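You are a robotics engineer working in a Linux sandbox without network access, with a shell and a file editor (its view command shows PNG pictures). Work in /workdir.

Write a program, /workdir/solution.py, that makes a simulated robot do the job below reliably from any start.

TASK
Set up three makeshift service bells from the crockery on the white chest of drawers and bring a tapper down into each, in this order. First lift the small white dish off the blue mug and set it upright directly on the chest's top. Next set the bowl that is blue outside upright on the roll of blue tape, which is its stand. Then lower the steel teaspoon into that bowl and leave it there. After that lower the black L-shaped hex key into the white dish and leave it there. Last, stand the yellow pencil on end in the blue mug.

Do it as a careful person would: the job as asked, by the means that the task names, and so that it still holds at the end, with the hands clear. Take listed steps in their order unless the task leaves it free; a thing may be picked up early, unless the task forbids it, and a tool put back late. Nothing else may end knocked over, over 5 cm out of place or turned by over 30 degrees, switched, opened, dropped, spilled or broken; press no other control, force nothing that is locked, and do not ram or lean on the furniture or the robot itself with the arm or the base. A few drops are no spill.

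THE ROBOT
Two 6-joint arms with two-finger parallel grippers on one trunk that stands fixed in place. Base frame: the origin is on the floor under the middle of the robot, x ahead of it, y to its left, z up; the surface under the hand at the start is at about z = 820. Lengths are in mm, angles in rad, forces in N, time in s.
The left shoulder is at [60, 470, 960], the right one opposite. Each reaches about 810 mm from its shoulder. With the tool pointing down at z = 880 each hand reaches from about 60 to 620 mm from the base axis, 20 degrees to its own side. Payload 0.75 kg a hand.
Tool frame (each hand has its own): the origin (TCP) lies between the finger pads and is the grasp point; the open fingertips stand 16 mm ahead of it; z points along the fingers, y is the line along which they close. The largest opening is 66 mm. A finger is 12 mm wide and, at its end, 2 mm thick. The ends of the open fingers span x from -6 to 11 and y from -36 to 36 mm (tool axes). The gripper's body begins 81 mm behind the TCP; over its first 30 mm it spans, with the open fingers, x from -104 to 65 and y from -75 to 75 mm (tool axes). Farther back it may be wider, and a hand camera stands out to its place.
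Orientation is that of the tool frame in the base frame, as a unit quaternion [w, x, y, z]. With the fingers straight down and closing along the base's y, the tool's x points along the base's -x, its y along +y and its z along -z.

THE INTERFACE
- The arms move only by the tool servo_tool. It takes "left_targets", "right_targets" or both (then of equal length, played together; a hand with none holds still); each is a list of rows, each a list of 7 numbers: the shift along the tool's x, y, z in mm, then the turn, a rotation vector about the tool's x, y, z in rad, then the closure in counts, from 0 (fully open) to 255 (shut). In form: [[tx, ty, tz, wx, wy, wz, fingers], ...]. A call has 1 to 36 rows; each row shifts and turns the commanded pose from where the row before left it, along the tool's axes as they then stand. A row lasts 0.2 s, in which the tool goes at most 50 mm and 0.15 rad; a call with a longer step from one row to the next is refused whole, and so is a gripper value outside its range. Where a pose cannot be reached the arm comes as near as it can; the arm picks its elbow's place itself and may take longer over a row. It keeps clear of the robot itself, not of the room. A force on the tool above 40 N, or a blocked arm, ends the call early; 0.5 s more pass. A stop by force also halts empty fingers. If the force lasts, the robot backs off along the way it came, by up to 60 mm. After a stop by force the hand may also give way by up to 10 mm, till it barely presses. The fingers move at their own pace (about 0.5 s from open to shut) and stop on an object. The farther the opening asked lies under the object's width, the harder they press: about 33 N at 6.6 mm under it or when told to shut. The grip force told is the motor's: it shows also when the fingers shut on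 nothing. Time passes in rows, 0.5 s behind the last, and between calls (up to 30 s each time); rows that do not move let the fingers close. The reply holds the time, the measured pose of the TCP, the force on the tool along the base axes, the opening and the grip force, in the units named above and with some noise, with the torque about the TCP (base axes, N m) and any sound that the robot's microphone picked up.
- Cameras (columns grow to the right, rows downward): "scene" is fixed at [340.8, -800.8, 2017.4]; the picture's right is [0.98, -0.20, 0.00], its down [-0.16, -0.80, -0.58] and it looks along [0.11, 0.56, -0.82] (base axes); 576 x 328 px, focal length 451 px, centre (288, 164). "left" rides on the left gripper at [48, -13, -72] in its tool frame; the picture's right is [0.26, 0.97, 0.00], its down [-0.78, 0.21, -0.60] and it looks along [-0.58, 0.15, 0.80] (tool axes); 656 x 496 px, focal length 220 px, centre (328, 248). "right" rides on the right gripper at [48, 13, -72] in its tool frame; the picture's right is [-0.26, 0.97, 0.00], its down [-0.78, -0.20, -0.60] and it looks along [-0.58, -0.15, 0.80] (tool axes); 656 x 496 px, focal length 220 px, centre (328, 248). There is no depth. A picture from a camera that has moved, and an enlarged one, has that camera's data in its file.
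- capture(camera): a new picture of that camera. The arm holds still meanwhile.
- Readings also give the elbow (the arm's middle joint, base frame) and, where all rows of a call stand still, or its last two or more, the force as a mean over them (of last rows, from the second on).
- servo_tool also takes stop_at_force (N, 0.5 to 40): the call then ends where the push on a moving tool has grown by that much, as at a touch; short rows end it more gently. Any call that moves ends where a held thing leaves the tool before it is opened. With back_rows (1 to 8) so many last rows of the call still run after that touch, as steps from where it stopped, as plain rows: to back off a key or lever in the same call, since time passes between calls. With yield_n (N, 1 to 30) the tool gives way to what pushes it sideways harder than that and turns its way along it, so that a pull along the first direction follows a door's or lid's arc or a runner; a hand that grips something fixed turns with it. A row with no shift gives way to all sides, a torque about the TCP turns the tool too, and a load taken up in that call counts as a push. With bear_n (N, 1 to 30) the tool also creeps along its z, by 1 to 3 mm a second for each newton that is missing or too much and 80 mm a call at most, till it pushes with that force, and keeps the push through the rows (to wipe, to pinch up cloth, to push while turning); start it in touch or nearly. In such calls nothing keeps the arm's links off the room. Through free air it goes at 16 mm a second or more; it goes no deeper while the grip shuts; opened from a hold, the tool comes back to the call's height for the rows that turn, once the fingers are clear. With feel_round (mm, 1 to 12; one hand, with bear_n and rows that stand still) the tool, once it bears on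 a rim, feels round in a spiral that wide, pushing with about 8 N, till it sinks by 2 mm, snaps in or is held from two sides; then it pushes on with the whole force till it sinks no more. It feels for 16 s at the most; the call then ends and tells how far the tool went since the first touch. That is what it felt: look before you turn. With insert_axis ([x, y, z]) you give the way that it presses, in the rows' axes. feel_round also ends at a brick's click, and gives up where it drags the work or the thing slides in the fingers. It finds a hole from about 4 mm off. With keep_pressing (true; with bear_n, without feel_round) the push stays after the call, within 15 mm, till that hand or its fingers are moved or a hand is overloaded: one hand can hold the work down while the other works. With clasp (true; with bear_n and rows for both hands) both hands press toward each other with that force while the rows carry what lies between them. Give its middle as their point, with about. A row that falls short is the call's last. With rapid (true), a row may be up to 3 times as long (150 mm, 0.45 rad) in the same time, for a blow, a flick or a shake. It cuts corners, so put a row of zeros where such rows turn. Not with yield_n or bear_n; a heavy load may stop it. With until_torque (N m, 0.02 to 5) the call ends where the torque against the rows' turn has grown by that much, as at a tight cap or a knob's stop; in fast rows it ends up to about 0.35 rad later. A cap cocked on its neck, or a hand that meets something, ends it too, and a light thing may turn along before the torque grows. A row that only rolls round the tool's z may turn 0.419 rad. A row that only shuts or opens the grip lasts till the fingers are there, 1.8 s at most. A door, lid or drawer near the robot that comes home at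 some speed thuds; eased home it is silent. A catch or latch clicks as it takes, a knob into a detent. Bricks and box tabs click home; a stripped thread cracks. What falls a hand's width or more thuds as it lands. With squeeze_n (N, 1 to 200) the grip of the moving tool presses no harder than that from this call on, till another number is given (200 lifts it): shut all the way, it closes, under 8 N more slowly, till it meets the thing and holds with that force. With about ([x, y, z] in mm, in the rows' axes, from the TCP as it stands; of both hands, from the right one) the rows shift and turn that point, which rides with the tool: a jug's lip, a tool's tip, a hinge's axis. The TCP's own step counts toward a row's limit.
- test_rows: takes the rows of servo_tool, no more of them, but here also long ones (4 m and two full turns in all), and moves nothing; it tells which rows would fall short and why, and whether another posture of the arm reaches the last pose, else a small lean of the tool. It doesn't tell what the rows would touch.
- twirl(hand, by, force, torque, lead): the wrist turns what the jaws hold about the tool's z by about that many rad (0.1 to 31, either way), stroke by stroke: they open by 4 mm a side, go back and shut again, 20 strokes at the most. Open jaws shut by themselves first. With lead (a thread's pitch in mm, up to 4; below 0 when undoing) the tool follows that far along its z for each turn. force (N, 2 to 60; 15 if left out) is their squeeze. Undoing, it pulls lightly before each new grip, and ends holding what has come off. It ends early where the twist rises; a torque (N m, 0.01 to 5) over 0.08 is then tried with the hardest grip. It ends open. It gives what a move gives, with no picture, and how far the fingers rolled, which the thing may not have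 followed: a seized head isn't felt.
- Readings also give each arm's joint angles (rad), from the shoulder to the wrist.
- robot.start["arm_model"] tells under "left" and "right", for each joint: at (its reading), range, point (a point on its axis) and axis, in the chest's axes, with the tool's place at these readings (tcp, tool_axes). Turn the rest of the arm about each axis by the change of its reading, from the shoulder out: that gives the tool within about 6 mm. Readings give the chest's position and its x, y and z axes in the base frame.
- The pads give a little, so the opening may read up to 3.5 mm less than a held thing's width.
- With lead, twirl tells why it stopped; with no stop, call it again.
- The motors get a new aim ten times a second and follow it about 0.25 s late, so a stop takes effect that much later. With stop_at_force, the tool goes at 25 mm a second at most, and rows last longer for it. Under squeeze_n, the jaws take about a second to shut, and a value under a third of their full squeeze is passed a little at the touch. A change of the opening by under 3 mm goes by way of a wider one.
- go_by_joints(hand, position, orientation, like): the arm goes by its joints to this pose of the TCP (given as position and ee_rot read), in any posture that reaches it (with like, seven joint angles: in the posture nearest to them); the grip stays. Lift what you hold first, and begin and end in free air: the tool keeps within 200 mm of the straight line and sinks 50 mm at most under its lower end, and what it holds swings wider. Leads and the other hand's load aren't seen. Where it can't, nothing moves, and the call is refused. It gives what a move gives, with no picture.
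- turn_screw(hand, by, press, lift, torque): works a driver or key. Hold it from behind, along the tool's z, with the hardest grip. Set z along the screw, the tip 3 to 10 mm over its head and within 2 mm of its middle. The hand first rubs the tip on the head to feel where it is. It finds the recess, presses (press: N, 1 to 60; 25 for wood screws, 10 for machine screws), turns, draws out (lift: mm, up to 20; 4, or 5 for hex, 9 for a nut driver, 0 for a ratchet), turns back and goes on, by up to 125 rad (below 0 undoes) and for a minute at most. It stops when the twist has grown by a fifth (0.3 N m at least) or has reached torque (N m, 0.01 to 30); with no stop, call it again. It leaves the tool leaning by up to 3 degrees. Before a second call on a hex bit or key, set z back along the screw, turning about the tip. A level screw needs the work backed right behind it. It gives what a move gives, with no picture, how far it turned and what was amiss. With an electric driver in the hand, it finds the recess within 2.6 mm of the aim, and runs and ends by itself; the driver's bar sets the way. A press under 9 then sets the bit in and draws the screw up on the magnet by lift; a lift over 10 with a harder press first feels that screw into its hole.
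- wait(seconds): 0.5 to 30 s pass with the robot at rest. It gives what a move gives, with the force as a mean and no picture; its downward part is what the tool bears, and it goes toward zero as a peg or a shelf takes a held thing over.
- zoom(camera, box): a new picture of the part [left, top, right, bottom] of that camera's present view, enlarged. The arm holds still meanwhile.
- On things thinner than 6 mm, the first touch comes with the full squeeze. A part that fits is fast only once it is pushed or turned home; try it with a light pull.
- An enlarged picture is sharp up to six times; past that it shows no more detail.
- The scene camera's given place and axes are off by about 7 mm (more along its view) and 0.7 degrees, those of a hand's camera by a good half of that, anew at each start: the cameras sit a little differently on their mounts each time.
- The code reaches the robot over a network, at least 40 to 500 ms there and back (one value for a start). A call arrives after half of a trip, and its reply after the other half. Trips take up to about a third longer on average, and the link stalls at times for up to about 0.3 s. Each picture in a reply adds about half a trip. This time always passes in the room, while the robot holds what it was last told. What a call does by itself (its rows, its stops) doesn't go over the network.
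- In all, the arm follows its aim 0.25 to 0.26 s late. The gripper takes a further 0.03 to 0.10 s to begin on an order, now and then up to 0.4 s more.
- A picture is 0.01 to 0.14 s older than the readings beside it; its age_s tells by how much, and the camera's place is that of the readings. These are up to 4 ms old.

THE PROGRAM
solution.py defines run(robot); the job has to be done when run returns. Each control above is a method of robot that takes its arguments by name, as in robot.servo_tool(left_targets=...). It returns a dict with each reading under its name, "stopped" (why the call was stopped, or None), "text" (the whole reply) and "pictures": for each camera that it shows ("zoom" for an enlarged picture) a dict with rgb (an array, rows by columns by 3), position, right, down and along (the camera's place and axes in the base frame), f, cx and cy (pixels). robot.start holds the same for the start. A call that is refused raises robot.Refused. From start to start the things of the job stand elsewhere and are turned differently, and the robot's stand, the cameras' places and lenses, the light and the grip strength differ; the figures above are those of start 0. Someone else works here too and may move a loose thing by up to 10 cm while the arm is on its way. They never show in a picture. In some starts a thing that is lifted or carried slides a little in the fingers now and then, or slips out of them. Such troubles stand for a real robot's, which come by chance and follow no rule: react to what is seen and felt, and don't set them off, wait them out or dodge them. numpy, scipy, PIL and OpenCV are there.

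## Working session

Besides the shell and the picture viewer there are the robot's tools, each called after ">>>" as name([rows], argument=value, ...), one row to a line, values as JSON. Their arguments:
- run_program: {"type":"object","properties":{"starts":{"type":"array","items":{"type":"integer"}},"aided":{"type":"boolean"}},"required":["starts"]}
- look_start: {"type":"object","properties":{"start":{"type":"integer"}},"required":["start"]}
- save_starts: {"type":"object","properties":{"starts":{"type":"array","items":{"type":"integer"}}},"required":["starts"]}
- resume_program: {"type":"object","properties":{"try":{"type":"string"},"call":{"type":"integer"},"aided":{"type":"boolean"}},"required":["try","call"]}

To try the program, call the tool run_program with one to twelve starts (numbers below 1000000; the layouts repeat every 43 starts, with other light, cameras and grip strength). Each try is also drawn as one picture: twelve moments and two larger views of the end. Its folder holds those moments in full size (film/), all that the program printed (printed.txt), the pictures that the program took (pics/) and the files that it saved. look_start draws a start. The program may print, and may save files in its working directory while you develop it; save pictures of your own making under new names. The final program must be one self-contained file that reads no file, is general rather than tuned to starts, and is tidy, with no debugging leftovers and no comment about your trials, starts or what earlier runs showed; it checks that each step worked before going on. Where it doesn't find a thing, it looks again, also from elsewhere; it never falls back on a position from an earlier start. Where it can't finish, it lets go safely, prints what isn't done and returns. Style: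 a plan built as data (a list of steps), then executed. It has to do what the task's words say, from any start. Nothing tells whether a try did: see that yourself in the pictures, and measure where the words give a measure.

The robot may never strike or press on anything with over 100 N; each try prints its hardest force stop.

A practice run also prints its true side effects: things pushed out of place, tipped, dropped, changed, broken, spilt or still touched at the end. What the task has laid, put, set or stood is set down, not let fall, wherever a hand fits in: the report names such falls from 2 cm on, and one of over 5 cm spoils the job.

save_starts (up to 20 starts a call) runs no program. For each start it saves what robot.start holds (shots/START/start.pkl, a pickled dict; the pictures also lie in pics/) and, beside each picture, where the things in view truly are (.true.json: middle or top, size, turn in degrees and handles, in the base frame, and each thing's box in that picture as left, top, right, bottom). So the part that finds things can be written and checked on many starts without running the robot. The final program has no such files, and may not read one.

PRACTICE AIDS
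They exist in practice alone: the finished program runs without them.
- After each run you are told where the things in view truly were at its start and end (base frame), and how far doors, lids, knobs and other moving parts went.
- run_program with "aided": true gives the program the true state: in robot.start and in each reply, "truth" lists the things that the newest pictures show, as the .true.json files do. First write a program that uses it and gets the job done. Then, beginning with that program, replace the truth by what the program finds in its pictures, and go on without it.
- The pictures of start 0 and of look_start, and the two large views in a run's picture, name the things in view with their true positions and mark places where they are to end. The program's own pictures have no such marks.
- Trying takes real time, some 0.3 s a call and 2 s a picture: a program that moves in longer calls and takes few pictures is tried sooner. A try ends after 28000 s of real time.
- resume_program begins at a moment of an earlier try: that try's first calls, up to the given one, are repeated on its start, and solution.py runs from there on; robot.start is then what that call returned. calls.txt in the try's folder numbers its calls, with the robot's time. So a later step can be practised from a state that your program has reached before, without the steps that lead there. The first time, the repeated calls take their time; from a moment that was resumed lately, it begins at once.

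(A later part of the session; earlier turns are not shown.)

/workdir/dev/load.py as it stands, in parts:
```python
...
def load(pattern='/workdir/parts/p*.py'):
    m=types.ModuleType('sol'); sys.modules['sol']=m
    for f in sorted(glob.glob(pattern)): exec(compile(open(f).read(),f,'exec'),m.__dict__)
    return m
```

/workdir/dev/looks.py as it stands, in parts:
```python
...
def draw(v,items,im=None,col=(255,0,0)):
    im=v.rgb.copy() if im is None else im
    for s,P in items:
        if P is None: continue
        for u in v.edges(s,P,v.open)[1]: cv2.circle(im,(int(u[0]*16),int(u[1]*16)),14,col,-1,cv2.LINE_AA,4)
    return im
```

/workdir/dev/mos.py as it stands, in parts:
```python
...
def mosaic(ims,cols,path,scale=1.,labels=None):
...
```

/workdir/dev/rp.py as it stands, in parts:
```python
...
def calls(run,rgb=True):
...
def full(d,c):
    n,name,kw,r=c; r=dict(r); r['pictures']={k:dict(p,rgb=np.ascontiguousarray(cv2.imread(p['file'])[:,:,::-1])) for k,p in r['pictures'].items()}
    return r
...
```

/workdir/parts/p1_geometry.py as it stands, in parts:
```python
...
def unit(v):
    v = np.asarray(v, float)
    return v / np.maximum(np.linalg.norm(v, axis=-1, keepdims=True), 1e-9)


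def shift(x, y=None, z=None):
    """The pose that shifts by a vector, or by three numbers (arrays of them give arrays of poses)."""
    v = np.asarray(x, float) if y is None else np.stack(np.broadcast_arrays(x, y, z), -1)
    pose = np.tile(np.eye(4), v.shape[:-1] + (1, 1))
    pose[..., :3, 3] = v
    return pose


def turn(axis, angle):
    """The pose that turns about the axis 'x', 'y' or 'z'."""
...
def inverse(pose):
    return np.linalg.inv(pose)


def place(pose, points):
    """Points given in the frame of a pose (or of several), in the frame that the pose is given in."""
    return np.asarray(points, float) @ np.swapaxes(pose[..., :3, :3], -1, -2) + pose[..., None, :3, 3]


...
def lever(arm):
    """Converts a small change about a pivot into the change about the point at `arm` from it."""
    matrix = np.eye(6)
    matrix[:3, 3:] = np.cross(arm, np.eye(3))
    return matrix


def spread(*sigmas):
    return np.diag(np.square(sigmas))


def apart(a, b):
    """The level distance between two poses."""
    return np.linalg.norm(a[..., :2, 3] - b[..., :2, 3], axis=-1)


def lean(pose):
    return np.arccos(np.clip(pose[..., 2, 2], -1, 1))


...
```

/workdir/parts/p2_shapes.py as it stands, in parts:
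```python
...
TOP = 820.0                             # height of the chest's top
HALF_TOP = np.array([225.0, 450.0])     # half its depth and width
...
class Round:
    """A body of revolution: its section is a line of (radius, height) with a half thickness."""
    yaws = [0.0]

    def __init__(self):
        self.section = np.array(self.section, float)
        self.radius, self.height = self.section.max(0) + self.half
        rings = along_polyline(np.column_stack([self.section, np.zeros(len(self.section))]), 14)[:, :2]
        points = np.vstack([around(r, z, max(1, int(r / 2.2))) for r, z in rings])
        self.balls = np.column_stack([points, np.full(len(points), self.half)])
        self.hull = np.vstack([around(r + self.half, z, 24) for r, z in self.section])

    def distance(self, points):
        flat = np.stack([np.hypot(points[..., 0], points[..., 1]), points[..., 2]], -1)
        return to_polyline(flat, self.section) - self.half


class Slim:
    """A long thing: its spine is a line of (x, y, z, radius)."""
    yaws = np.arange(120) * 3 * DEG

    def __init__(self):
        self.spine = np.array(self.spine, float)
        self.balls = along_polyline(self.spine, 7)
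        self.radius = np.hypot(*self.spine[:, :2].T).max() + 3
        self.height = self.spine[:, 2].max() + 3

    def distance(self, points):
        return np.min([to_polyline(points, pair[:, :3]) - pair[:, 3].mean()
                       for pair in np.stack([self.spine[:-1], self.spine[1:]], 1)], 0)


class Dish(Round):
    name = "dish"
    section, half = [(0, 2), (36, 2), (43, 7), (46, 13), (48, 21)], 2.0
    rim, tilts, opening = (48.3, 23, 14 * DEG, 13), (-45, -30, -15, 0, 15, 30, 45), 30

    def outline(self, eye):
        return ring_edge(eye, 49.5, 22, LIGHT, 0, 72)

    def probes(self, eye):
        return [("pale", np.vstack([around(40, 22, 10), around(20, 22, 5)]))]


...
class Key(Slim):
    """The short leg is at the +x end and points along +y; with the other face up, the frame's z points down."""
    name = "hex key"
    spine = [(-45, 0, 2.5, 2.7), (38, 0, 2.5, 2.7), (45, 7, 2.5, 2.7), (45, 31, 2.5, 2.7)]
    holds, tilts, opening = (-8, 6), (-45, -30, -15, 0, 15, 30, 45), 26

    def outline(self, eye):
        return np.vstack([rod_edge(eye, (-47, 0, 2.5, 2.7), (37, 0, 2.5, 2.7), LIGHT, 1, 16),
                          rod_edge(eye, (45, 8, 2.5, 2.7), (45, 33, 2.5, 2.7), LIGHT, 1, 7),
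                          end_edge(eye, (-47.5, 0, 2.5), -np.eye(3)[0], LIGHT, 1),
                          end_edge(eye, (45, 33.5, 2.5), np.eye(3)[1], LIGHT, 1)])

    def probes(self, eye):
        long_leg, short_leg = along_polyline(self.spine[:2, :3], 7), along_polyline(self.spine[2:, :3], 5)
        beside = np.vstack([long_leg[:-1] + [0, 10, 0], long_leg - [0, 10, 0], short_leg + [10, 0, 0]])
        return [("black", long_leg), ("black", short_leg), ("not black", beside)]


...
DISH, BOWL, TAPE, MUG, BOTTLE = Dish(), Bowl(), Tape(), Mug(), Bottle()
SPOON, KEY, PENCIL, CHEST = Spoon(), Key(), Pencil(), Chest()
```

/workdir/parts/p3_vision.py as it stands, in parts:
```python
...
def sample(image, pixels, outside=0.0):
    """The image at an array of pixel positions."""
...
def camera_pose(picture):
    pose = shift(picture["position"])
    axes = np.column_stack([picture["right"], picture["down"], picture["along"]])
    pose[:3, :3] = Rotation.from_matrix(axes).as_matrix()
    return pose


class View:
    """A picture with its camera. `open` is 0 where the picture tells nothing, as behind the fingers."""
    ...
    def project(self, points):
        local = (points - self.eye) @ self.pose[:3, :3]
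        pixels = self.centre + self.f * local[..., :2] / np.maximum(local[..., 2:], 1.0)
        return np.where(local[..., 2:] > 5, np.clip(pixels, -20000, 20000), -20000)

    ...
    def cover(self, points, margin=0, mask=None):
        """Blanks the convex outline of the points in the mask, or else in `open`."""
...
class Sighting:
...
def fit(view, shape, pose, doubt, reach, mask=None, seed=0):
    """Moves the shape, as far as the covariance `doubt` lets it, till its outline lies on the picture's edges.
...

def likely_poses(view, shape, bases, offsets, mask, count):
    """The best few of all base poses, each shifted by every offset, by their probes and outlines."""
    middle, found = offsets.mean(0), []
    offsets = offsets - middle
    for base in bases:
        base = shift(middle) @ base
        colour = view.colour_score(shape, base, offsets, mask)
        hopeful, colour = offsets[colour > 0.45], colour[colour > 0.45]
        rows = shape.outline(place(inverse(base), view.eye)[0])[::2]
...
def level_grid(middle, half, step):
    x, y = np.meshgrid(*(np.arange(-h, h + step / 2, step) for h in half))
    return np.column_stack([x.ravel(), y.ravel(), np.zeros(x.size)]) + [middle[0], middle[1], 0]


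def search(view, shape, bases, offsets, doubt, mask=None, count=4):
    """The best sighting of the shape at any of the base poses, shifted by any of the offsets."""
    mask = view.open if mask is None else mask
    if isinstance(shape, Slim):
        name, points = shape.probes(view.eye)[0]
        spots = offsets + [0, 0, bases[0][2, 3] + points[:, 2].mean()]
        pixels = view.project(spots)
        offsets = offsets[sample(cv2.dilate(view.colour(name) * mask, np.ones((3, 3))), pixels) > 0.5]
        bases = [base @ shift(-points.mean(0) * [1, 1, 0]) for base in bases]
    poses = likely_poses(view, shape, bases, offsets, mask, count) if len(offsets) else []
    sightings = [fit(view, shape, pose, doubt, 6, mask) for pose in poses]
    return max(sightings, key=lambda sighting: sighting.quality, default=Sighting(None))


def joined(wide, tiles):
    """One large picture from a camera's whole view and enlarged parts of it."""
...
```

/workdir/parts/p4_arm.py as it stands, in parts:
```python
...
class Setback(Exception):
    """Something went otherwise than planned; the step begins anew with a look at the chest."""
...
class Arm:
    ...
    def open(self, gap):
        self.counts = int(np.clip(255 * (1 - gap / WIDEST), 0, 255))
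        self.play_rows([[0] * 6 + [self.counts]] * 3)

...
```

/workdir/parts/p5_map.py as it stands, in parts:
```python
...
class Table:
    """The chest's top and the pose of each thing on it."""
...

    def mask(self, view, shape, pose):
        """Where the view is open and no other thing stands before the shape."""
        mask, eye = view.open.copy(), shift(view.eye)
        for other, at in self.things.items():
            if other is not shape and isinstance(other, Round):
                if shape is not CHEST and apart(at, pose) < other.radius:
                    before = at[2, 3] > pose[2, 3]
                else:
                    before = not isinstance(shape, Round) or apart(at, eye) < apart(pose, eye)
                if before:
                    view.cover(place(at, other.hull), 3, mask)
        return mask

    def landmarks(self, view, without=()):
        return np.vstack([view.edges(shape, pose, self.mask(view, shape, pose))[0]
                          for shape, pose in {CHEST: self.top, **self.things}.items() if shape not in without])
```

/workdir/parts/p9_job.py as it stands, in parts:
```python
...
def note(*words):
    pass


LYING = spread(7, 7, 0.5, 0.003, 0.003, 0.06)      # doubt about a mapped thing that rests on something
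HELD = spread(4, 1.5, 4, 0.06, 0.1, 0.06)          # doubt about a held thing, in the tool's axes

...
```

```bash
cd /workdir; cat > /tmp/rest.py <<'E'
import sys; sys.path.insert(0,'dev'); from looks import *
for d in sorted(glob.glob('runs/00[89]_*')):
    d,C=calls(os.path.basename(d)); T={}
    for c in C:
        for t in c[3].get('truth',[]): T[t['name']]=t
    o=[]
    for a,b in (('teaspoon','cereal bowl'),('hex key','small dish'),('pencil','mug'),('cereal bowl','masking tape')):
        A,B=T[a],T[b]; c=np.array(B['centre'])-([0,18.5,0] if b=='mug' else 0); v=np.array(A['centre'])-c; v[2]=A['centre'][2]-B['foot_top_z'][0]
        v=S.turn('z',-A['yaw']*S.DEG)[:3,:3]@v
        o.append('%s t%.0f z%s'%(np.rint(v).astype(int),A['tilt'],np.rint(np.array(A['foot_top_z'])-B['foot_top_z'][0]).astype(int)))
    print(d[-11:],' | '.join(o))
print(T['hex key'])
E
python3 /tmp/rest.py | sed 's/  */ /g'
```

```text
/008_start0 [-25 1 46] t33 z[ 2 91] | [-19 2 19] t15 z[ 4 34] | [20 -7 79] t63 z[ 6 153] | [ 156 -150 34] t0 z[ 0 68]
/008_start1 [237 281 7] t0 z[ 0 14] | [-15 -2 18] t15 z[ 4 32] | [-19 2 77] t126 z[ 5 149] | [-107 364 34] t0 z[ 0 68]
/008_start2 [-26 -7 46] t34 z[ 1 92] | [-15 3 18] t15 z[ 4 32] | [-18 -4 78] t55 z[ 5 150] | [-20 235 34] t0 z[ 0 68]
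/008_start3 [-26 1 46] t33 z[ 2 91] | [-18 0 19] t15 z[ 4 33] | [120 50 4] t0 z[0 8] | [ 54 274 34] t0 z[ 0 68]
/009_start0 [-26 4 48] t37 z[ 0 97] | [-16 2 18] t15 z[ 4 33] | [ 2 -3 93] t90 z[ 7 179] | [ 1 -1 50] t1 z[15 86]
/009_start1 [-30 -2 49] t33 z[ 4 95] | [-17 -4 19] t15 z[ 4 33] | [-2 -2 78] t58 z[ 5 151] | [ 0 0 51] t2 z[14 88]
009_start10 [-26 -1 48] t34 z[ 2 94] | [-13 0 18] t14 z[ 4 32] | [-18 -1 77] t56 z[ 5 149] | [ 0 0 51] t1 z[15 86]
009_start11 [-26 1 48] t34 z[ 3 94] | [-17 -1 18] t15 z[ 4 33] | [-19 1 78] t105 z[ 5 150] | [ 0 -1 50] t1 z[15 86]
009_start12 [-26 -6 63] t40 z[ 12 114] | [-22 -1 19] t16 z[ 4 35] | [-18 -1 78] t54 z[ 6 150] | [ 0 0 54] t9 z[ 5 102]
/009_start2 [-25 -2 47] t33 z[ 4 91] | [-17 -2 18] t15 z[ 4 33] | [-18 2 78] t58 z[ 5 150] | [ 1 0 50] t1 z[15 86]
/009_start3 [-33 3 48] t35 z[ 1 95] | [-20 1 19] t16 z[ 4 34] | [19 1 78] t77 z[ 6 151] | [ 46 103 34] t0 z[ 0 68]
/009_start4 [-40 -20 67] t20 z[36 99] | [-15 1 18] t15 z[ 4 32] | [-18 -5 78] t54 z[ 6 150] | [ 3 5 56] t20 z[-11 122]
/009_start5 [-23 2 68] t46 z[ 13 123] | [-20 4 19] t15 z[ 4 34] | [-18 2 77] t54 z[ 6 149] | [-1 0 55] t14 z[ 4 105]
/009_start6 [-29 -4 68] t10 z[48 87] | [-19 1 19] t15 z[ 4 34] | [-19 -4 78] t59 z[ 5 150] | [-6 2 57] t23 z[ -9 124]
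/009_start7 [-27 3 48] t35 z[ 2 95] | [-18 -1 18] t15 z[ 4 33] | [-19 -1 77] t65 z[ 5 150] | [ 0 0 51] t1 z[15 86]
/009_start9 [-26 3 46] t34 z[ 2 91] | [-25 1 19] t16 z[ 4 35] | [-19 0 78] t54 z[ 6 150] | [-78 79 34] t0 z[ 0 68]
{'name': 'hex key', 'centre': [398.0, 17.0, 839.0], 'size': [95.0, 36.0, 5.0], 'yaw': 150.0, 'tilt': 16, 'foot_top_z': [824.0, 855.0], 'handles': [[413.0, 26.0, 842.0]]}
```

```bash
cd /workdir; cat > /tmp/ends.py <<'E'
import sys; sys.path.insert(0,'dev'); from looks import *
ims=[]
for r in ('009_start0','009_start2','009_start7','009_start10','009_start11','009_start6'):
    d,C=calls(r); k=max(i for i,c in enumerate(C) if c[1]=='capture' and c[2]['camera']=='scene')
    ps=[list(full(d,c)['pictures'].values())[0] for c in C[k:]]; j=S.joined(ps[0],ps[1:]); im=j['rgb']
    T={t['name']:t for t in C[k][3]['truth']}; v=S.View(j,S.camera_pose(ps[0]),S.shift(T['white chest top']['top'])); u=v.project(np.array([T['white chest top']['top']],float))[0].astype(int)
    ims.append(im[max(u[1]-300,0):u[1]+220,max(u[0]-240,0):u[0]+260])
mosaic(ims,3,'out/ends.png')
E
python3 /tmp/ends.py
```

```text
Traceback (most recent call last):
  File "/tmp/ends.py", line 6, in <module>
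    T={t['name']:t for t in C[k][3]['truth']}; v=S.View(j,S.camera_pose(ps[0]),S.shift(T['white chest top']['top'])); u=v.project(np.array([T['white chest top']['top']],float))[0].astype(int)
                                                                                       ~^^^^^^^^^^^^^^^^^^^
KeyError: 'white chest top'
```

View /workdir/out/ends.png

```text
The path /workdir/out/ends.png does not exist. Please provide a valid path.
```

```bash
cd /workdir; sed -i "s/for t in C\[k\]\[3\]\['truth'\]}/for c in C for t in c[3].get('truth',[])}/" /tmp/ends.py; python3 /tmp/ends.py
```

```text
(no output)
```

View /workdir/out/ends.png

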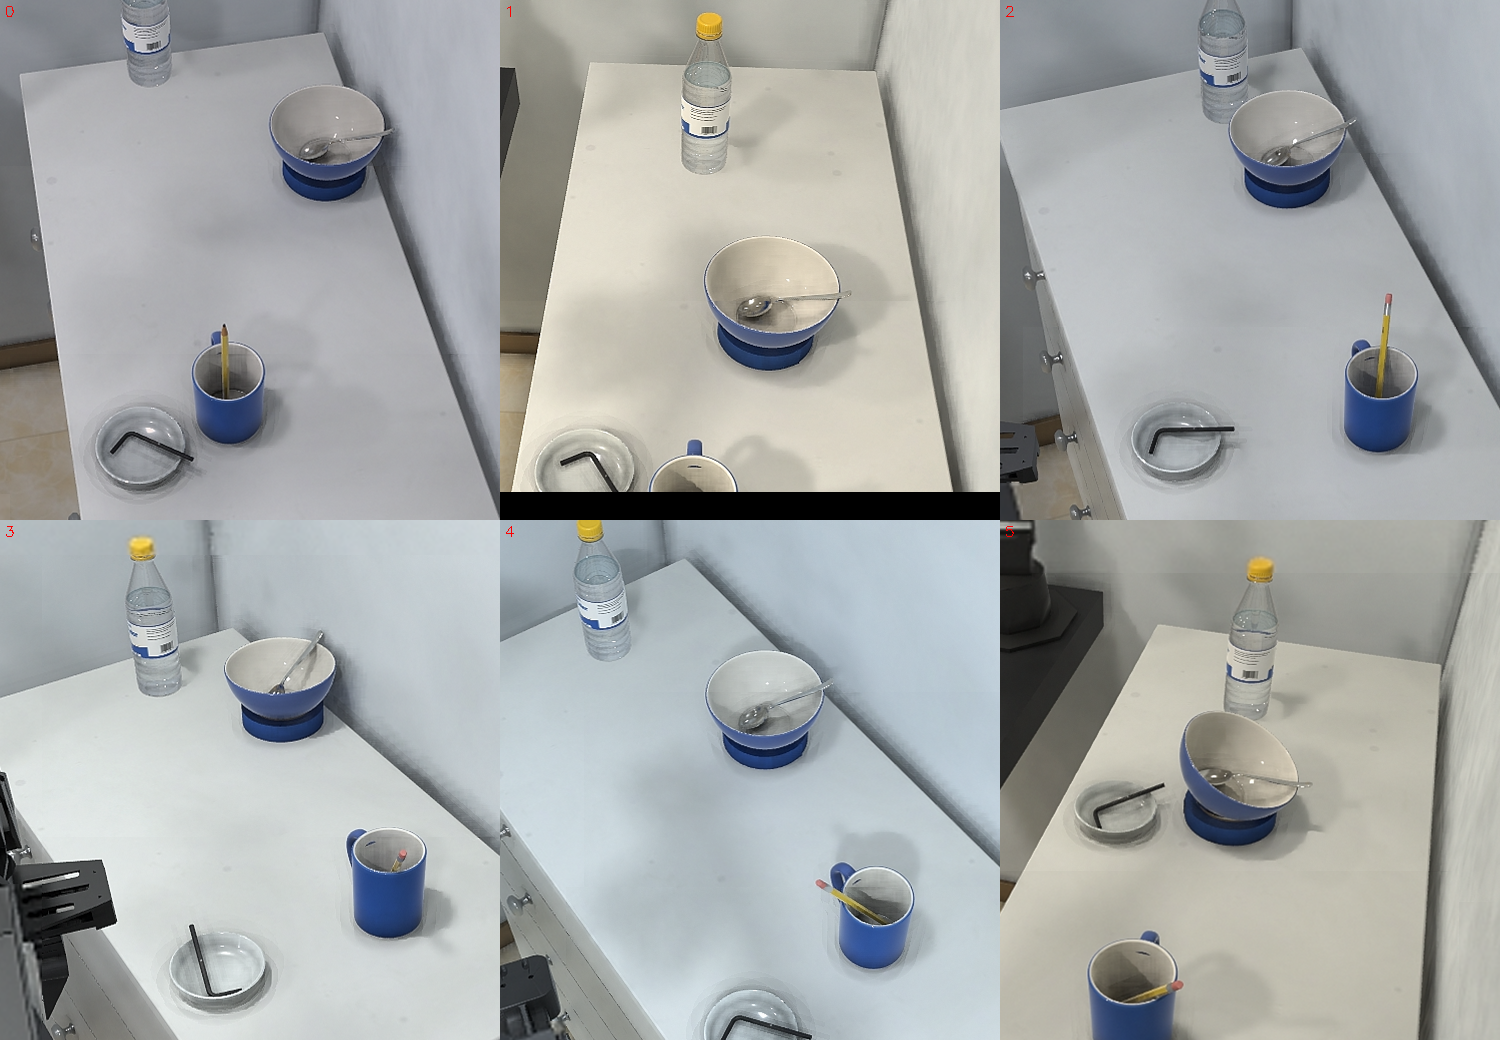

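```bash
cd /workdir; cat > parts/p8_steps.py <<'E'


# ---------------------------------------------------------------- the plan

@dataclass
class Step:
    """Seats and rests are poses in the support's frame, at any heading: (pitch in degrees, x, y, z)."""
    words: str
    thing: object
    support: object
    seats: dict = None      # where the thing may be let go, each with what speaks against it
    rests: list = ()        # how it may come to lie
    approach: float = 30.0  # height above the seat from which it is lowered
    lowest: float = 0.0     # least height of the TCP over the support's foot


PLAN = [
    Step("set the white dish upright on the chest's top", DISH, CHEST),
    Step("set the blue bowl upright on the roll of tape", BOWL, TAPE, {(0, 0, 0, 17): 0}, approach=35),
    Step("lower the teaspoon into the bowl", SPOON, BOWL,
         {(22, -16, 0, 45): 0.3, (30, -24, 0, 42): 0, (38, -28, 0, 47): 0.1, (45, -28, 0, 54): 0.4},
         [(34, -30, 0, 42), (28, -22, 0, 42), (40, -34, 0, 48)], approach=75),
    Step("lower the hex key into the dish", KEY, DISH,
         {(15, -15, -15, 16.5): 0, (20, -18, -15, 19.5): 0.1, (26, -18, -15, 24): 0.5},
         [(15, -17, -15, 16), (165, -17, 15, 21)], approach=45),
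    Step("stand the pencil on end in the mug", PENCIL, MUG,
         {(90, 0, 0, 92): 0, (81, -6, 0, 91): 0.05, (72, -13, 0, 88): 0.4,
          (270, 0, 0, 92): 0, (261, -6, 0, 91): 0.05, (252, -13, 0, 88): 0.4},
         [(56, -21, 0, 76), (236, -15, 0, 80), (72, -17, 0, 88), (252, -10, 0, 90), (90, -4, 0, 93), (270, 4, 0, 93)],
         approach=115, lowest=112),
]
E
cat > parts/p85_survey.py <<'E'


# ---------------------------------------------------------------- surveying

THINGS = (BOWL, DISH, MUG, TAPE, BOTTLE, PENCIL, KEY, SPOON)
LYING = spread(7, 7, 0.5, 0.003, 0.003, 0.06)       # doubt about a thing that rests level
LEANING = spread(7, 7, 4, 0.1, 0.1, 0.1)            # and about one that may not
SURE, LIKELY = 0.7, 0.45                            # qualities of a sighting


class SceneCamera:
    """The fixed camera. Its pose is set right by the chest's top, which is level and of known size."""

    def __init__(self, robot):
        self.robot, self.top = robot, None

    def view(self):
        wide = self.robot.capture(camera="scene")["pictures"]["scene"]
        first = self.top is None
        if first:
            self.pose, self.top = camera_pose(wide), shift(550, 100, TOP)
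            seen = search(View(wide, self.pose, self.top), CHEST, [shift(0, 0, TOP)],
                          level_grid(self.top[:3, 3], (200, 450), 5), self.doubt(), count=6)
            if seen.quality < LIKELY / 2:
                self.top = None
                raise Setback("the chest does not show")
            self.top = seen.pose
        tiles = [self.robot.zoom(camera="scene", box=box)["pictures"]["zoom"]
                 for box in self.boxes(View(wide, self.pose, self.top))]
        view = View(joined(wide, tiles), self.pose, self.top)
        if first:
            self.level(view)
        return view

    def doubt(self):
        """What the camera's error makes of the top's pose."""
        about = lever(self.top[:3, 3] - self.pose[:3, 3])
        return about @ spread(6, 6, 8, 0.008, 0.008, 0.008) @ about.T + spread(20, 20, 0.1, 1e-4, 1e-4, 1e-4)

    def level(self, view):
        seen = best_fit(view, CHEST, self.top, self.doubt(), 12).pose
        pose = shift(view.eye) @ inverse(shift(-seen[:3, 3]) @ seen) @ shift(-view.eye) @ view.pose
        top = pose @ inverse(view.pose) @ seen
        way = UP + 0.5 * pose[2, 2] * pose[:3, 2]
        lift = shift(way * (TOP - top[2, 3]) / way[2])
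        self.top, self.pose = lift @ top, lift @ pose
        view.pose = self.pose

    def boxes(self, view):
        """Parts of the view that show the top and what stands on it at 1.25 mm a pixel."""
        spots = place(self.top, level_grid((-10, 0), HALF_TOP + (15, 0), 30))
        pixels = view.project(np.vstack([spots, spots[spots[:, 0] > self.top[0, 3] - 120] + 110 * UP]))
        whole = np.array(view.open.shape[::-1])
        u, v = pixels[sample(view.open, pixels) > 0].T
        width, height = size = whole * 1.25 * view.f / np.linalg.norm(self.top[:3, 3] - view.eye)
        boxes = []
        for top in np.linspace(v.min(), v.max() - height, int(np.ptp(v) / height + 0.95)):
            row = u[(v >= top) & (v <= top + height)]
            count = int(np.ptp(row) / width + 0.9)
            lefts = np.linspace(row.min(), row.max() - width, count)
            for left in lefts if count > 1 else [(row.min() + row.max() - width) / 2]:
                corner = np.clip((left, top), 0, whole - size)
                boxes.append([int(number) for number in (*corner, *corner + size)])
        return boxes


def doubt_about(pose):
    return LYING if min(lean(pose), np.pi - lean(pose)) < 3 * DEG else LEANING


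def seen_near(view, table, shape, pose, within=6):
    """The best sighting of the shape within some millimetres of the pose."""
    mask = table.mask(view, shape, pose)
    turns = [0] if isinstance(shape, Round) else np.arange(-9, 10, 3) * DEG
    poses = likely_poses(view, shape, pose @ turn("z", turns), level_grid((0, 0), (within, within), 2), mask, 1)
    return best_of(fit(view, shape, near, doubt_about(pose), 4, mask) for near in poses + [pose])


def seen_on_top(view, table, shape):
    """The best sighting of the shape anywhere that the mapped things leave open."""
    mask = view.open.copy()
    for other, pose in table.things.items():
        if other is not shape and isinstance(other, Round):
            view.cover(place(pose, other.hull), 3, mask)
    offsets = level_grid(table.top[:3, 3], HALF_TOP, 3 if isinstance(shape, Round) else 2.5)
    return search(view, shape, shift(0, 0, TOP) @ shape.lies, offsets, LYING, mask)


def seen_inside(view, table, step):
    """The best sighting of a step's tapper in its bell."""
    pose = table.things[step.support]
    mask = table.mask(view, step.thing, pose @ shift(0, 0, 300), without=step.support)
    wall = place(pose, step.support.hull)
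    wall = wall[(wall - pose[:3, 3]) @ unit((view.eye - pose[:3, 3]) * [1, 1, 0]) > 0]
    hidden = np.ones_like(mask)
    view.cover(wall, 0, hidden)
    mouth = np.ones_like(mask)
    view.cover(place(pose, step.support.hull[-24:]), 0, mouth)
    mask *= np.maximum(hidden, 1 - mouth)
    bases = shift(pose[:3, 3]) @ turn("z", np.arange(72) * 5 * DEG)[:, None] @ pitched(step.rests)
    poses = likely_poses(view, step.thing, bases.reshape(-1, 4, 4), level_grid((0, 0), (9, 9), 3), mask, 4)
    return best_of(fit(view, step.thing, near, LEANING, 6, mask) for near in poses)


def pitched(rows):
    pitch, x, y, z = np.array(list(rows), float).T
    return shift(x, y, z) @ turn("y", pitch * DEG)
E
python3 - <<'E'
import re
p='/workdir/parts/p3_vision.py'; s=open(p).read()
s=s.replace('''def likely_poses(''','''def best_of(sightings):
    return max(sightings, key=lambda sighting: sighting.quality, default=Sighting(None))


def best_fit(view, shape, pose, doubt, reach, mask=None):
    return best_of(fit(view, shape, pose, doubt, reach, mask, seed) for seed in range(3))


def likely_poses(''')
s=s.replace('''    sightings = [fit(view, shape, pose, doubt, 6, mask) for pose in poses]
    return max(sightings, key=lambda sighting: sighting.quality, default=Sighting(None))
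''','''    return best_of(fit(view, shape, pose, doubt, 6, mask) for pose in poses)
''')
open(p,'w').write(s)
p='/workdir/parts/p2_shapes.py'; s=open(p).read()
s=s.replace("    yaws = [0.0]\n","    lies = shift(0, 0, [0])\n").replace("    yaws = np.arange(120) * 3 * DEG\n",'    lies = turn("z", np.arange(120) * 3 * DEG)\n')
s=s.replace('''    rim, tilts, opening = (48.3, 23''','''    lies = shift(0, 0, [0, 94])
    rim, tilts, opening = (48.3, 23''')
s=s.replace('''    holds, tilts, opening = (-8, 6)''','''    lies = np.vstack([Slim.lies, Slim.lies @ shift(0, 0, 5) @ turn("x", np.pi)])
    holds, tilts, opening = (-8, 6)''')
open(p,'w').write(s)
E
sed -n '/^def search/,/^def joined/p' parts/p3_vision.py
```

```text
def search(view, shape, bases, offsets, doubt, mask=None, count=4):
    """The best sighting of the shape at any of the base poses, shifted by any of the offsets."""
    mask = view.open if mask is None else mask
    if isinstance(shape, Slim):
        name, points = shape.probes(view.eye)[0]
        spots = offsets + [0, 0, bases[0][2, 3] + points[:, 2].mean()]
        pixels = view.project(spots)
        offsets = offsets[sample(cv2.dilate(view.colour(name) * mask, np.ones((3, 3))), pixels) > 0.5]
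        bases = [base @ shift(-points.mean(0) * [1, 1, 0]) for base in bases]
    poses = likely_poses(view, shape, bases, offsets, mask, count) if len(offsets) else []
    return best_of(fit(view, shape, pose, doubt, 6, mask) for pose in poses)


def joined(wide, tiles):
```

```bash
cd /workdir; cat >> parts/p85_survey.py <<'E'


def seen_resting(view, table, shape, pose):
    """The best sighting near the pose, given what the map has under it. Crockery may have come to lie askew."""
    if shape is BOWL and TAPE in table.things:
        rise = TOP + 17 * (apart(pose, table.things[TAPE]) < 90) - pose[2, 3]
        sight = view.eye - pose[:3, 3]
        pose = shift(sight * rise / sight[2]) @ pose
    if shape not in (BOWL, DISH):
        return seen_near(view, table, shape, pose)
    level = seen_near(view, table, shape, shift(pose[:3, 3]))
    if level.quality > 0.85:
        return level
    askew = best_fit(view, shape, pose, LEANING, 20, table.mask(view, shape, pose))
    return askew if askew.quality > level.quality + 0.15 else level


def update_map(view, table, shapes):
    """Puts the shapes on the map where the view shows them, and returns those that it doesn't show."""
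    seen = {shape: seen_near(view, table, shape, table.things[shape]) if shape in table.things else Sighting(None)
            for shape in shapes}
    unsure = [shape for shape in shapes if seen[shape].quality < SURE]
    for shape in unsure:
        table.things.pop(shape, None)
    for shape in unsure:
        bells = [step for step in PLAN if step.thing is shape and step.rests and step.support in table.things]
        seen[shape] = best_of([seen[shape]] + [seen_inside(view, table, step) for step in bells])
        if seen[shape].quality < SURE:
            seen[shape] = best_of([seen[shape], seen_on_top(view, table, shape)])
        if seen[shape].quality > LIKELY / 3:
            table.things[shape] = seen[shape].pose
    for shape in shapes:
        if shape in table.things and isinstance(shape, Round):
            seen[shape] = seen_resting(view, table, shape, seen[shape].pose)
        table.things[shape] = seen[shape].pose
        if seen[shape].quality < LIKELY:
            del table.things[shape]
    note("map", seen, unsure)
    return [shape for shape in shapes if shape not in table.things]
E
python3 - <<'E'
p='/workdir/parts/p5_map.py'; s=open(p).read()
s=s.replace('''    def mask(self, view, shape, pose):
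        """Where the view is open and no other thing stands before the shape."""
        mask, eye = view.open.copy(), shift(view.eye)
        for other, at in self.things.items():
            if other is not shape and isinstance(other, Round):
                if shape is not CHEST and apart(at, pose) < other.radius:
                    before = at[2, 3] > pose[2, 3]
                else:
                    before = not isinstance(shape, Round) or apart(at, eye) < apart(pose, eye)
                if before:
                    view.cover(place(at, other.hull), 3, mask)
        return mask
''','''    def mask(self, view, shape, pose):
        """Where the view is open and no other thing stands before the shape."""
        mask, eye = view.open.copy(), shift(view.eye)
        for other, at in self.things.items():
            if other is shape or isinstance(other, Slim):
                continue
            hull = place(at, other.hull)
            stacked = shape is not CHEST and apart(at, pose) < other.radius
            if stacked and isinstance(shape, Slim) and 10 < pose[2, 3] - at[2, 3] < other.height + 10:
                wall, mouth = np.ones_like(mask), np.ones_like(mask)
                view.cover(hull[(hull - at[:3, 3]) @ ((view.eye - at[:3, 3]) * [1, 1, 0]) > 0], 0, wall)
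                view.cover(hull[-24:], 0, mouth)
                mask *= np.maximum(wall, 1 - mouth)
            elif (at[2, 3] > pose[2, 3] - 5 if stacked else
                  pose[2, 3] < TOP + 10 and not isinstance(shape, Round) or apart(at, eye) < apart(pose, eye)):
                view.cover(hull, 3, mask)
        return mask
''')
open(p,'w').write(s)
p='/workdir/parts/p85_survey.py'; s=open(p).read()
a=s.index('    pose = table.things[step.support]\n    mask = table.mask(view, step.thing, pose @'); b=s.index('def pitched')
s=s[:a]+'''    bases = shift(table.things[step.support][:3, 3]) @ turn("z", np.arange(72) * 5 * DEG)[:, None] @ pitched(step.rests)
    mask = table.mask(view, step.thing, bases[0, 0])
    poses = likely_poses(view, step.thing, bases.reshape(-1, 4, 4), level_grid((0, 0), (9, 9), 3), mask, 4)
    return best_of(fit(view, step.thing, near, LEANING, 6, mask) for near in poses)


'''+s[b:]
open(p,'w').write(s)
p='/workdir/parts/p9_job.py'; s=open(p).read()
s=s.replace('''LYING = spread(7, 7, 0.5, 0.003, 0.003, 0.06)      # doubt about a mapped thing that rests on something\n''','')
open(p,'w').write(s)
E
cat > dev/tsurvey.py <<'E'
"""Offline test of the survey on logged scene pictures."""
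import sys,time,os; os.environ['OMP_NUM_THREADS']='1'; sys.path.insert(0,'/workdir/dev'); from looks import *; cv2.setNumThreads(1)
def surveys(run):
    if os.path.exists(glob.glob('/workdir/runs/'+run)[0]+'/log.pkl'):
        L=pickle.load(open('/workdir/runs/'+run+'/log.pkl','rb')); yield [L[0]['pic']]+[l['pic'] for l in L if l['tag']=='tile'],L[-1]['truth']; return
    d,C=calls(run); T={}
    for k,c in enumerate(C):
        for t in c[3].get('truth',[]): T[t['name']]=t
        if c[1]=='capture' and c[2]['camera']=='scene':
            j=k+1
            while j<len(C) and C[j][1]=='zoom': j+=1
            yield [list(full(d,x)['pictures'].values())[0] for x in C[k:j]],dict(T)
class R:
    def capture(s,camera): return {'pictures':{'scene':s.p[0]}}
    def zoom(s,camera,box): return {'pictures':{'zoom':s.p[box]}}
def centre(s,P):
    c={'hex key':(0,15.5,2.5),'spoon':(0,0,7),'pencil':(0,0,3.7),'bottle':(0,0,106)}.get(s.name,(0,0,s.height/2)); return S.place(P,[c])[0]
def test(run,verbose=False):
    r=R(); cam=S.SceneCamera(r); cam.boxes=lambda v:range(1,len(r.p)); table=None; ims=[]
    for n,(r.p,T) in enumerate(surveys(run)):
        t0=time.time(); v=cam.view(); table=table or S.Table(cam.top); got={}
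        S.note=lambda *a:got.update(seen=a[1],unsure=a[2])
        S.update_map(v,table,S.THINGS); out=[]; base=cam.top[:3,3]-T['white chest top']['top']; bad=False
        for s,x in got['seen'].items():
            if N[s.name] not in T: out.append('%s(%.2f)?'%(s.name[:4],x.quality)); continue
            t=T[N[s.name]]; e=np.zeros(3)+99 if x.pose is None else centre(s,x.pose)-t['centre']-base+([0,18.5,0] if s is S.MUG else 0)
            wrong=np.linalg.norm(e)>7 or x.quality<S.LIKELY
            if x.pose is not None and isinstance(s,S.Slim) and t['tilt']<5: wrong|=abs((np.arctan2(x.pose[1,0],x.pose[0,0])/S.DEG-t['yaw']+180)%360-180)>5
            tl=' t%.0f/%.0f'%(S.lean(x.pose)/S.DEG,t['tilt']) if x.pose is not None and max(S.lean(x.pose)/S.DEG,t['tilt'])>2 else ''
            if wrong or verbose or x.quality<0.6: out.append('%s%s %.2f/%.2f/%.2f %s%s'%('!!'*int(wrong),s.name[:4],x.support,x.share,x.colour,np.rint(e).astype(int),tl))
            bad|=wrong; STAT.append((s.name,t['tilt']>5,x.quality,np.linalg.norm(e[:2])))
        if out or time.time()-t0>20: print(run,n,'%.0fs'%(time.time()-t0),' | '.join(out),flush=True)
        if bad: cv2.imwrite('/workdir/out/sv_%s_%d.png'%(run,n),draw(v,[(S.CHEST,cam.top)]+[(s,x.pose) for s,x in got['seen'].items()])[:,:,::-1])
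STAT=[]
if __name__=='__main__':
    for pat in sys.argv[1:]:
        for d in sorted(glob.glob('/workdir/runs/'+pat)): test(os.path.basename(d))
    for k in sorted({s[:2] for s in STAT}):
        a=np.array([s[2:] for s in STAT if s[:2]==k]); print(k,len(a),'q min/10/50: %.2f %.2f %.2f'%tuple(np.percentile(a[:,0],[0,10,50])),'err 50/90: %.1f %.1f'%tuple(np.percentile(a[:,1],[50,90])))
E
(time python3 dev/tsurvey.py '009_start[0-4]' > /tmp/a.txt 2>&1) 2>&1 | grep real & python3 dev/tsurvey.py '009_start[5-9]' '009_start1?' > /tmp/b.txt 2>&1; wait; cat /tmp/a.txt /tmp/b.txt | sed 's/  */ /g'
```

```text
real	6m30.058s
Still running in the background as job /tmp/bash_jobs.1000/09d1e24cad89 (pid 3108).
```

```bash
cat /tmp/a.txt /tmp/b.txt | sed 's/  */ /g'
```

```text
009_start0 0 23s !!spoo 0.62/1.00/0.89 [ 311 -496 0]
009_start0 1 16s !!spoo 0.62/1.00/0.90 [ 311 -496 0]
009_start0 2 12s tape 0.99/0.26/0.60 [1 0 1] | !!spoo 0.66/1.00/0.77 [286 165 47] t42/0
009_start0 3 9s tape 0.99/0.26/0.60 [1 0 1] | !!spoo 0.62/1.00/0.90 [ 13 -646 -56] t0/37
009_start0 4 9s tape 0.99/0.26/0.60 [1 0 1] | !!spoo 0.62/1.00/0.90 [ 13 -646 -56] t0/37
009_start0 5 8s tape 0.99/0.26/0.60 [1 0 1] | !!spoo 0.62/1.00/0.90 [ 13 -646 -56] t0/37
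009_start1 0 8s bott(0.15)? | !!spoo 0.71/1.00/0.75 [ 329 -203 47] t43/0
009_start1 1 3s bott(0.16)? | !!spoo 0.71/1.00/0.74 [ 329 -203 46] t43/0
009_start1 2 17s bott(0.14)?
009_start1 3 3s !!mug 0.65/1.00/0.96 [-14 10 1] | !!bott 0.33/0.33/0.60 [ 4 -22 0]
009_start1 4 3s !!mug 0.67/1.00/0.96 [-14 10 1] | tape 0.97/0.30/0.60 [1 2 1] | !!bott 0.14/0.42/0.60 [ 6 -26 0]
009_start1 5 12s !!mug 0.67/1.00/0.96 [-14 10 1] | tape 0.99/0.29/0.60 [1 2 1] | !!bott 0.22/0.38/0.60 [ 10 -26 0] | !!spoo 0.59/0.48/0.84 [-96 307 -56] t0/33
009_start1 6 11s !!mug 0.68/1.00/0.96 [-14 9 2] | tape 0.99/0.29/0.60 [0 2 1] | !!bott 0.28/0.38/0.60 [ 8 -24 0] | !!spoo 0.63/0.47/0.79 [-96 307 -56] t0/33
009_start1 7 13s !!mug 0.67/1.00/0.95 [-14 9 2] | tape 0.98/0.29/0.60 [0 2 1] | !!bott 0.29/0.38/0.60 [ 6 -24 0] | !!spoo 0.57/0.48/0.85 [-96 307 -56] t0/33
009_start1 8 11s !!mug 0.68/1.00/0.96 [-14 9 2] | tape 0.99/0.29/0.60 [1 2 1] | !!bott 0.31/0.38/0.60 [ 7 -23 0] | !!spoo 0.65/0.53/0.82 [-94 307 -56] t0/33
009_start1 9 12s !!mug 0.74/0.58/0.91 [-14 9 2] | tape 0.99/0.29/0.60 [1 2 1] | !!bott 0.21/1.00/0.31 [ 1 -740 0] | !!penc 0.83/0.42/0.34 [7 5 1] t123/58 | !!spoo 0.55/0.78/0.86 [-96 211 -56] t0/33
009_start2 2 2s tape 1.00/0.24/0.60 [0 1 1]
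009_start2 3 10s tape 1.00/0.24/0.60 [0 1 1] | spoo 0.68/1.00/0.60 [ 0 -1 3] t32/33
009_start2 4 9s tape 1.00/0.24/0.60 [0 1 1] | spoo 0.69/1.00/0.61 [ 0 -1 2] t32/33
009_start2 5 11s tape 1.00/0.24/0.60 [0 1 1] | spoo 0.72/1.00/0.59 [ 0 -1 2] t33/33
009_start3 0 22s !!dish 0.84/0.62/0.92 [ 18 66 -94] | mug 0.47/1.00/0.90 [1 2 0]
009_start3 3 13s !!spoo 0.49/1.00/0.86 [ 27 -660 -41] t0/35
009_start3 4 14s !!spoo 0.58/1.00/0.86 [ 27 -660 -41] t0/35
009_start3 5 18s !!spoo 0.59/1.00/0.85 [ 27 -660 -41] t0/35
009_start4 0 27s !!dish 0.86/0.61/0.93 [-16 72 -94] | mug 0.45/1.00/0.94 [-1 3 0] | !!spoo 0.64/1.00/0.85 [145 -76 48] t45/0
009_start4 2 3s tape 1.00/0.27/0.60 [0 1 1]
009_start4 3 3s !!bowl 0.84/1.00/0.98 [-1 9 -4] t16/15 | tape 1.00/0.27/0.60 [0 1 1] | !!spoo 0.74/1.00/0.78 [ 6 206 64] t36/0
009_start4 4 2s !!bowl 0.84/1.00/0.98 [-1 9 -4] t16/15 | tape 1.00/0.27/0.60 [0 1 1] | !!spoo 0.78/1.00/0.78 [ 6 206 64] t36/0
009_start4 5 2s !!bowl 0.84/1.00/0.98 [-1 9 -4] t16/15 | tape 1.00/0.27/0.60 [0 1 1] | !!spoo 0.80/1.00/0.77 [ 6 206 64] t36/0
009_start4 6 2s !!bowl 0.84/1.00/0.98 [-1 9 -4] t16/15 | tape 1.00/0.27/0.60 [0 1 1] | !!spoo 0.80/1.00/0.76 [ 72 250 64] t36/5
009_start4 7 2s !!bowl 0.84/1.00/0.98 [-1 9 -4] t16/15 | tape 1.00/0.27/0.60 [0 1 1] | !!spoo 0.80/1.00/0.78 [ 1 319 64] t36/0
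009_start4 8 2s !!bowl 0.84/1.00/0.98 [-1 9 -4] t16/15 | tape 1.00/0.27/0.60 [0 1 1] | !!spoo 0.76/1.00/0.77 [ 65 249 64] t36/0
009_start4 9 15s !!bowl 0.85/1.00/0.93 [-2 10 -5] t21/20 | tape 0.98/0.29/0.60 [0 1 1] | !!spoo 0.75/1.00/0.54 [28 16 13] t36/17
009_start4 10 14s !!bowl 0.86/1.00/0.98 [-2 11 -6] t21/20 | tape 1.00/0.28/0.60 [0 1 1] | !!spoo 0.71/1.00/0.85 [307 454 -49] t0/20
009_start4 11 4s !!bowl 0.84/1.00/0.98 [-2 11 -6] t21/20 | tape 1.00/0.28/0.60 [0 1 1] | penc 0.97/0.77/0.46 [-1 -2 2] t54/54 | !!spoo 0.71/1.00/0.85 [307 454 -49] t0/20
('bottle', False) 37 q min/10/50: 0.09 0.22 0.67 err 50/90: 5.9 24.8
('bowl', False) 30 q min/10/50: 0.86 0.90 0.96 err 50/90: 2.3 3.5
('bowl', True) 10 q min/10/50: 0.83 0.84 0.84 err 50/90: 8.8 11.2
('dish', False) 40 q min/10/50: 0.74 0.81 0.88 err 50/90: 1.2 2.0
('hex key', False) 28 q min/10/50: 1.00 1.00 1.00 err 50/90: 1.3 1.8
('hex key', True) 12 q min/10/50: 0.94 0.96 0.99 err 50/90: 0.6 1.1
('mug', False) 40 q min/10/50: 0.45 0.67 0.74 err 50/90: 2.7 16.5
('pencil', False) 35 q min/10/50: 0.80 0.94 1.00 err 50/90: 2.2 2.9
('pencil', True) 5 q min/10/50: 0.38 0.47 0.73 err 50/90: 4.5 7.7
('spoon', False) 23 q min/10/50: 0.62 0.64 0.73 err 50/90: 163.9 386.8
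('spoon', True) 17 q min/10/50: 0.49 0.54 0.59 err 50/90: 322.0 660.2
('tape', False) 40 q min/10/50: 0.49 0.50 0.57 err 50/90: 1.1 2.3
009_start5 0 24s !!dish 0.92/0.61/0.91 [-18 46 -94]
009_start5 1 4s mug 0.47/1.00/0.83 [-1 0 0]
009_start5 2 4s !!bowl 0.47/1.00/0.77 [-1 -5 -7] t9/24 | mug 0.48/1.00/0.83 [-1 0 1] | !!tape 1.00/0.19/0.60 [ 1 -1 1]
009_start5 3 3s !!bowl 0.50/1.00/0.74 [ 0 -3 -8] t11/24 | mug 0.47/1.00/0.83 [-1 0 1] | !!tape 1.00/0.19/0.60 [ 0 -1 1]
009_start5 4 3s !!bowl 0.50/1.00/0.74 [ 0 -3 -8] t11/24 | mug 0.47/1.00/0.83 [-1 0 1] | !!tape 1.00/0.19/0.60 [0 0 1]
009_start5 5 3s !!bowl 0.50/1.00/0.74 [ 0 -3 -8] t11/24 | mug 0.47/1.00/0.83 [-1 0 1] | !!tape 1.00/0.19/0.60 [ 0 -1 1]
009_start5 6 12s mug 0.47/1.00/0.84 [-1 0 1] | tape 1.00/0.27/0.60 [1 0 1] | !!spoo 0.61/1.00/0.86 [171 618 -65] t0/46
009_start5 7 10s mug 0.47/1.00/0.84 [-1 0 1] | tape 1.00/0.27/0.60 [1 0 1] | !!spoo 0.68/1.00/0.85 [171 623 -65] t0/46
009_start5 8 3s mug 0.48/1.00/0.84 [-1 1 1] | tape 1.00/0.27/0.60 [1 0 1] | penc 0.73/0.78/0.57 [6 0 1] t58/54 | !!spoo 0.70/1.00/0.86 [171 622 -65] t0/46
009_start6 0 8s !!dish 0.62/0.58/0.74 [-21 67 -94] | mug 0.51/1.00/0.92 [0 3 0] | !!bott 0.67/1.00/0.87 [ 1 -8 0] | !!spoo 0.71/1.00/0.76 [ 310 -108 47] t42/0
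009_start6 1 13s !!bott 0.70/1.00/0.87 [ 1 -8 0] | !!spoo 0.66/1.00/0.76 [ 311 -108 47] t43/0
009_start6 2 16s tape 0.98/0.29/0.60 [0 2 1] | !!bott 0.70/1.00/0.88 [ 1 -8 0] | !!spoo 0.58/1.00/0.82 [-51 63 0]
009_start6 3 16s !!bowl 0.33/1.00/0.98 [-114 -113 -23] t0/23 | !!tape 0.32/1.00/0.35 [0 2 1] | !!bott 0.69/1.00/0.87 [ 1 -8 0] | !!spoo 0.61/1.00/0.85 [-50 58 0]
009_start6 4 13s !!bowl 0.24/0.66/0.97 [ 52 259 -23] t0/23 | !!tape 0.47/1.00/0.48 [0 1 1] | !!bott 0.70/1.00/0.87 [ 1 -8 0] | !!spoo 0.62/0.72/0.71 [-20 71 -52] t0/10
009_start6 5 13s !!bowl 0.23/0.70/0.98 [ 59 257 -23] t0/23 | !!tape 0.46/1.00/0.47 [0 1 1] | !!bott 0.69/1.00/0.87 [ 1 -8 0] | !!spoo 0.63/0.72/0.71 [-20 71 -52] t0/10
009_start6 6 13s !!bowl 0.32/0.69/0.97 [-100 253 -23] t0/23 | !!tape 0.47/1.00/0.48 [0 1 1] | !!bott 0.69/1.00/0.87 [ 1 -8 0] | !!penc 0.68/0.66/0.59 [-7 -6 1] t53/59 | !!spoo 0.58/1.00/0.84 [227 496 -52] t0/10
009_start7 0 19s bott(1.00)? | !!spoo 0.67/1.00/0.76 [292 -91 47] t42/0
009_start7 1 13s bott(1.00)? | !!spoo 0.67/1.00/0.77 [287 -87 47] t44/0
009_start7 2 12s tape 0.99/0.29/0.60 [1 0 1] | !!spoo 0.67/1.00/0.76 [263 207 46] t38/0
009_start7 3 10s tape 0.99/0.29/0.60 [1 1 1] | !!spoo 0.56/1.00/0.87 [ 54 -665 -56] t0/35
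009_start7 4 11s tape 0.99/0.29/0.60 [1 1 1] | !!spoo 0.55/1.00/0.86 [ 54 -665 -56] t0/35
009_start7 5 11s tape 0.99/0.29/0.60 [1 1 1] | !!spoo 0.55/1.00/0.87 [ 55 -665 -56] t0/35
009_start7 6 13s tape 0.99/0.29/0.60 [1 1 1] | !!spoo 0.54/1.00/0.87 [ 54 -665 -56] t0/35
009_start9 0 22s !!spoo 0.58/1.00/0.66 [ 85 -294 0]
009_start9 1 21s !!spoo 0.55/1.00/0.81 [ 86 -289 0]
009_start9 2 18s !!spoo 0.56/1.00/0.81 [ 86 -289 0]
009_start9 3 16s !!spoo 0.54/1.00/0.81 [ 86 -289 0]
009_start9 4 16s !!spoo 0.58/1.00/0.79 [ 85 -291 0]
009_start9 5 14s !!spoo 0.66/1.00/0.69 [278 37 46] t42/0
009_start9 6 12s !!spoo 0.79/0.98/0.57 [ 7 -1 3] t31/34
009_start9 7 12s !!spoo 0.85/0.98/0.58 [ 1 -6 8] t37/34
009_start9 8 14s !!spoo 0.85/0.98/0.57 [ 1 -6 8] t37/34
009_start10 0 26s !!bowl 0.89/0.86/0.98 [ 2 13 0] | !!dish 1.00/0.24/0.89 [ 73 106 -92] t3/0 | !!mug 0.46/1.00/0.98 [ 2 15 0] | !!tape 1.00/1.00/0.96 [1 8 1] | bott(0.66)? | !!penc 1.00/1.00/0.87 [ 1 12 0] | !!hex 1.00/1.00/0.94 [0 8 1]
009_start10 1 3s !!bowl 0.92/1.00/0.98 [ 2 13 0] | !!dish 0.80/1.00/0.87 [ -4 -10 1] | !!mug 0.71/1.00/0.98 [ 3 15 0] | !!tape 1.00/1.00/0.96 [1 8 1] | bott(0.69)? | !!penc 1.00/1.00/0.86 [ 1 12 0] | !!hex 1.00/1.00/0.94 [0 8 1]
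009_start10 2 3s !!bowl 1.00/1.00/0.98 [ 0 10 0] | !!dish 0.80/1.00/0.87 [ -4 -10 1] | !!mug 0.79/1.00/0.98 [ 3 15 0] | !!tape 0.99/0.31/0.60 [0 9 1] | !!bott 0.66/1.00/0.85 [-6 -6 0] | !!penc 1.00/1.00/0.87 [ 1 12 -1] | !!hex 1.00/1.00/0.94 [0 8 1]
009_start10 3 17s !!bowl 0.97/1.00/0.93 [ 1 10 0] | !!dish 0.80/1.00/0.87 [ -4 -10 1] | !!mug 0.81/1.00/0.98 [ 3 15 0] | !!tape 0.99/0.31/0.60 [0 8 1] | !!bott 0.69/1.00/0.84 [-6 -5 0] | !!penc 1.00/1.00/0.87 [ 1 12 -1] | !!hex 1.00/1.00/0.94 [0 8 1] | !!spoo 0.93/0.72/0.46 [1 8 3] t31/34
009_start10 4 23s !!bowl 0.97/1.00/0.93 [ 1 10 0] | !!dish 0.76/1.00/0.81 [ -4 -10 1] | !!mug 0.80/1.00/0.98 [ 3 15 0] | !!tape 0.99/0.31/0.60 [0 8 1] | !!bott 0.69/1.00/0.84 [-6 -5 0] | !!penc 1.00/1.00/0.88 [ 1 12 -1] | !!hex 1.00/0.35/0.60 [ 10 39 -16] t0/14 | spoo 0.93/0.72/0.45 [-1 5 4] t31/34
009_start10 5 17s !!bowl 0.97/1.00/0.93 [ 1 10 0] | !!dish 0.77/1.00/0.81 [ -4 -10 1] | !!mug 0.81/1.00/0.98 [ 3 15 0] | !!tape 1.00/0.30/0.60 [0 8 1] | !!bott 0.69/1.00/0.85 [-6 -6 0] | !!penc 0.00/1.00/0.03 [-160 169 -74] t0/56 | !!hex 1.00/0.35/0.60 [ 10 39 -16] t0/14 | spoo 0.93/0.72/0.45 [0 6 4] t31/34
009_start11 0 23s !!dish 0.90/0.62/0.92 [ 43 42 -95] | !!mug 0.42/1.00/0.90 [2 1 0] | bott(0.72)?
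009_start11 1 15s bott(0.70)? | !!spoo 0.75/0.76/0.85 [135 458 0]
009_start11 2 14s !!spoo 0.69/0.76/0.85 [136 458 0]
009_start11 3 3s tape 0.99/0.24/0.60 [1 1 1] | !!spoo 0.71/0.79/0.86 [131 458 0]
009_start11 4 1s tape 1.00/0.24/0.60 [1 1 1] | !!spoo 0.74/0.78/0.84 [-159 374 -56] t0/34
009_start11 5 10s tape 1.00/0.24/0.60 [1 1 1] | !!spoo 0.80/0.69/0.77 [ 86 -18 -56] t0/34
009_start11 6 3s tape 0.99/0.24/0.60 [1 1 1] | !!spoo 0.76/0.69/0.76 [ 86 -19 -56] t0/34
009_start12 0 19s !!bott 0.56/0.38/0.60 [ 4 -62 0] | !!spoo 0.71/0.69/0.87 [161 486 0]
```

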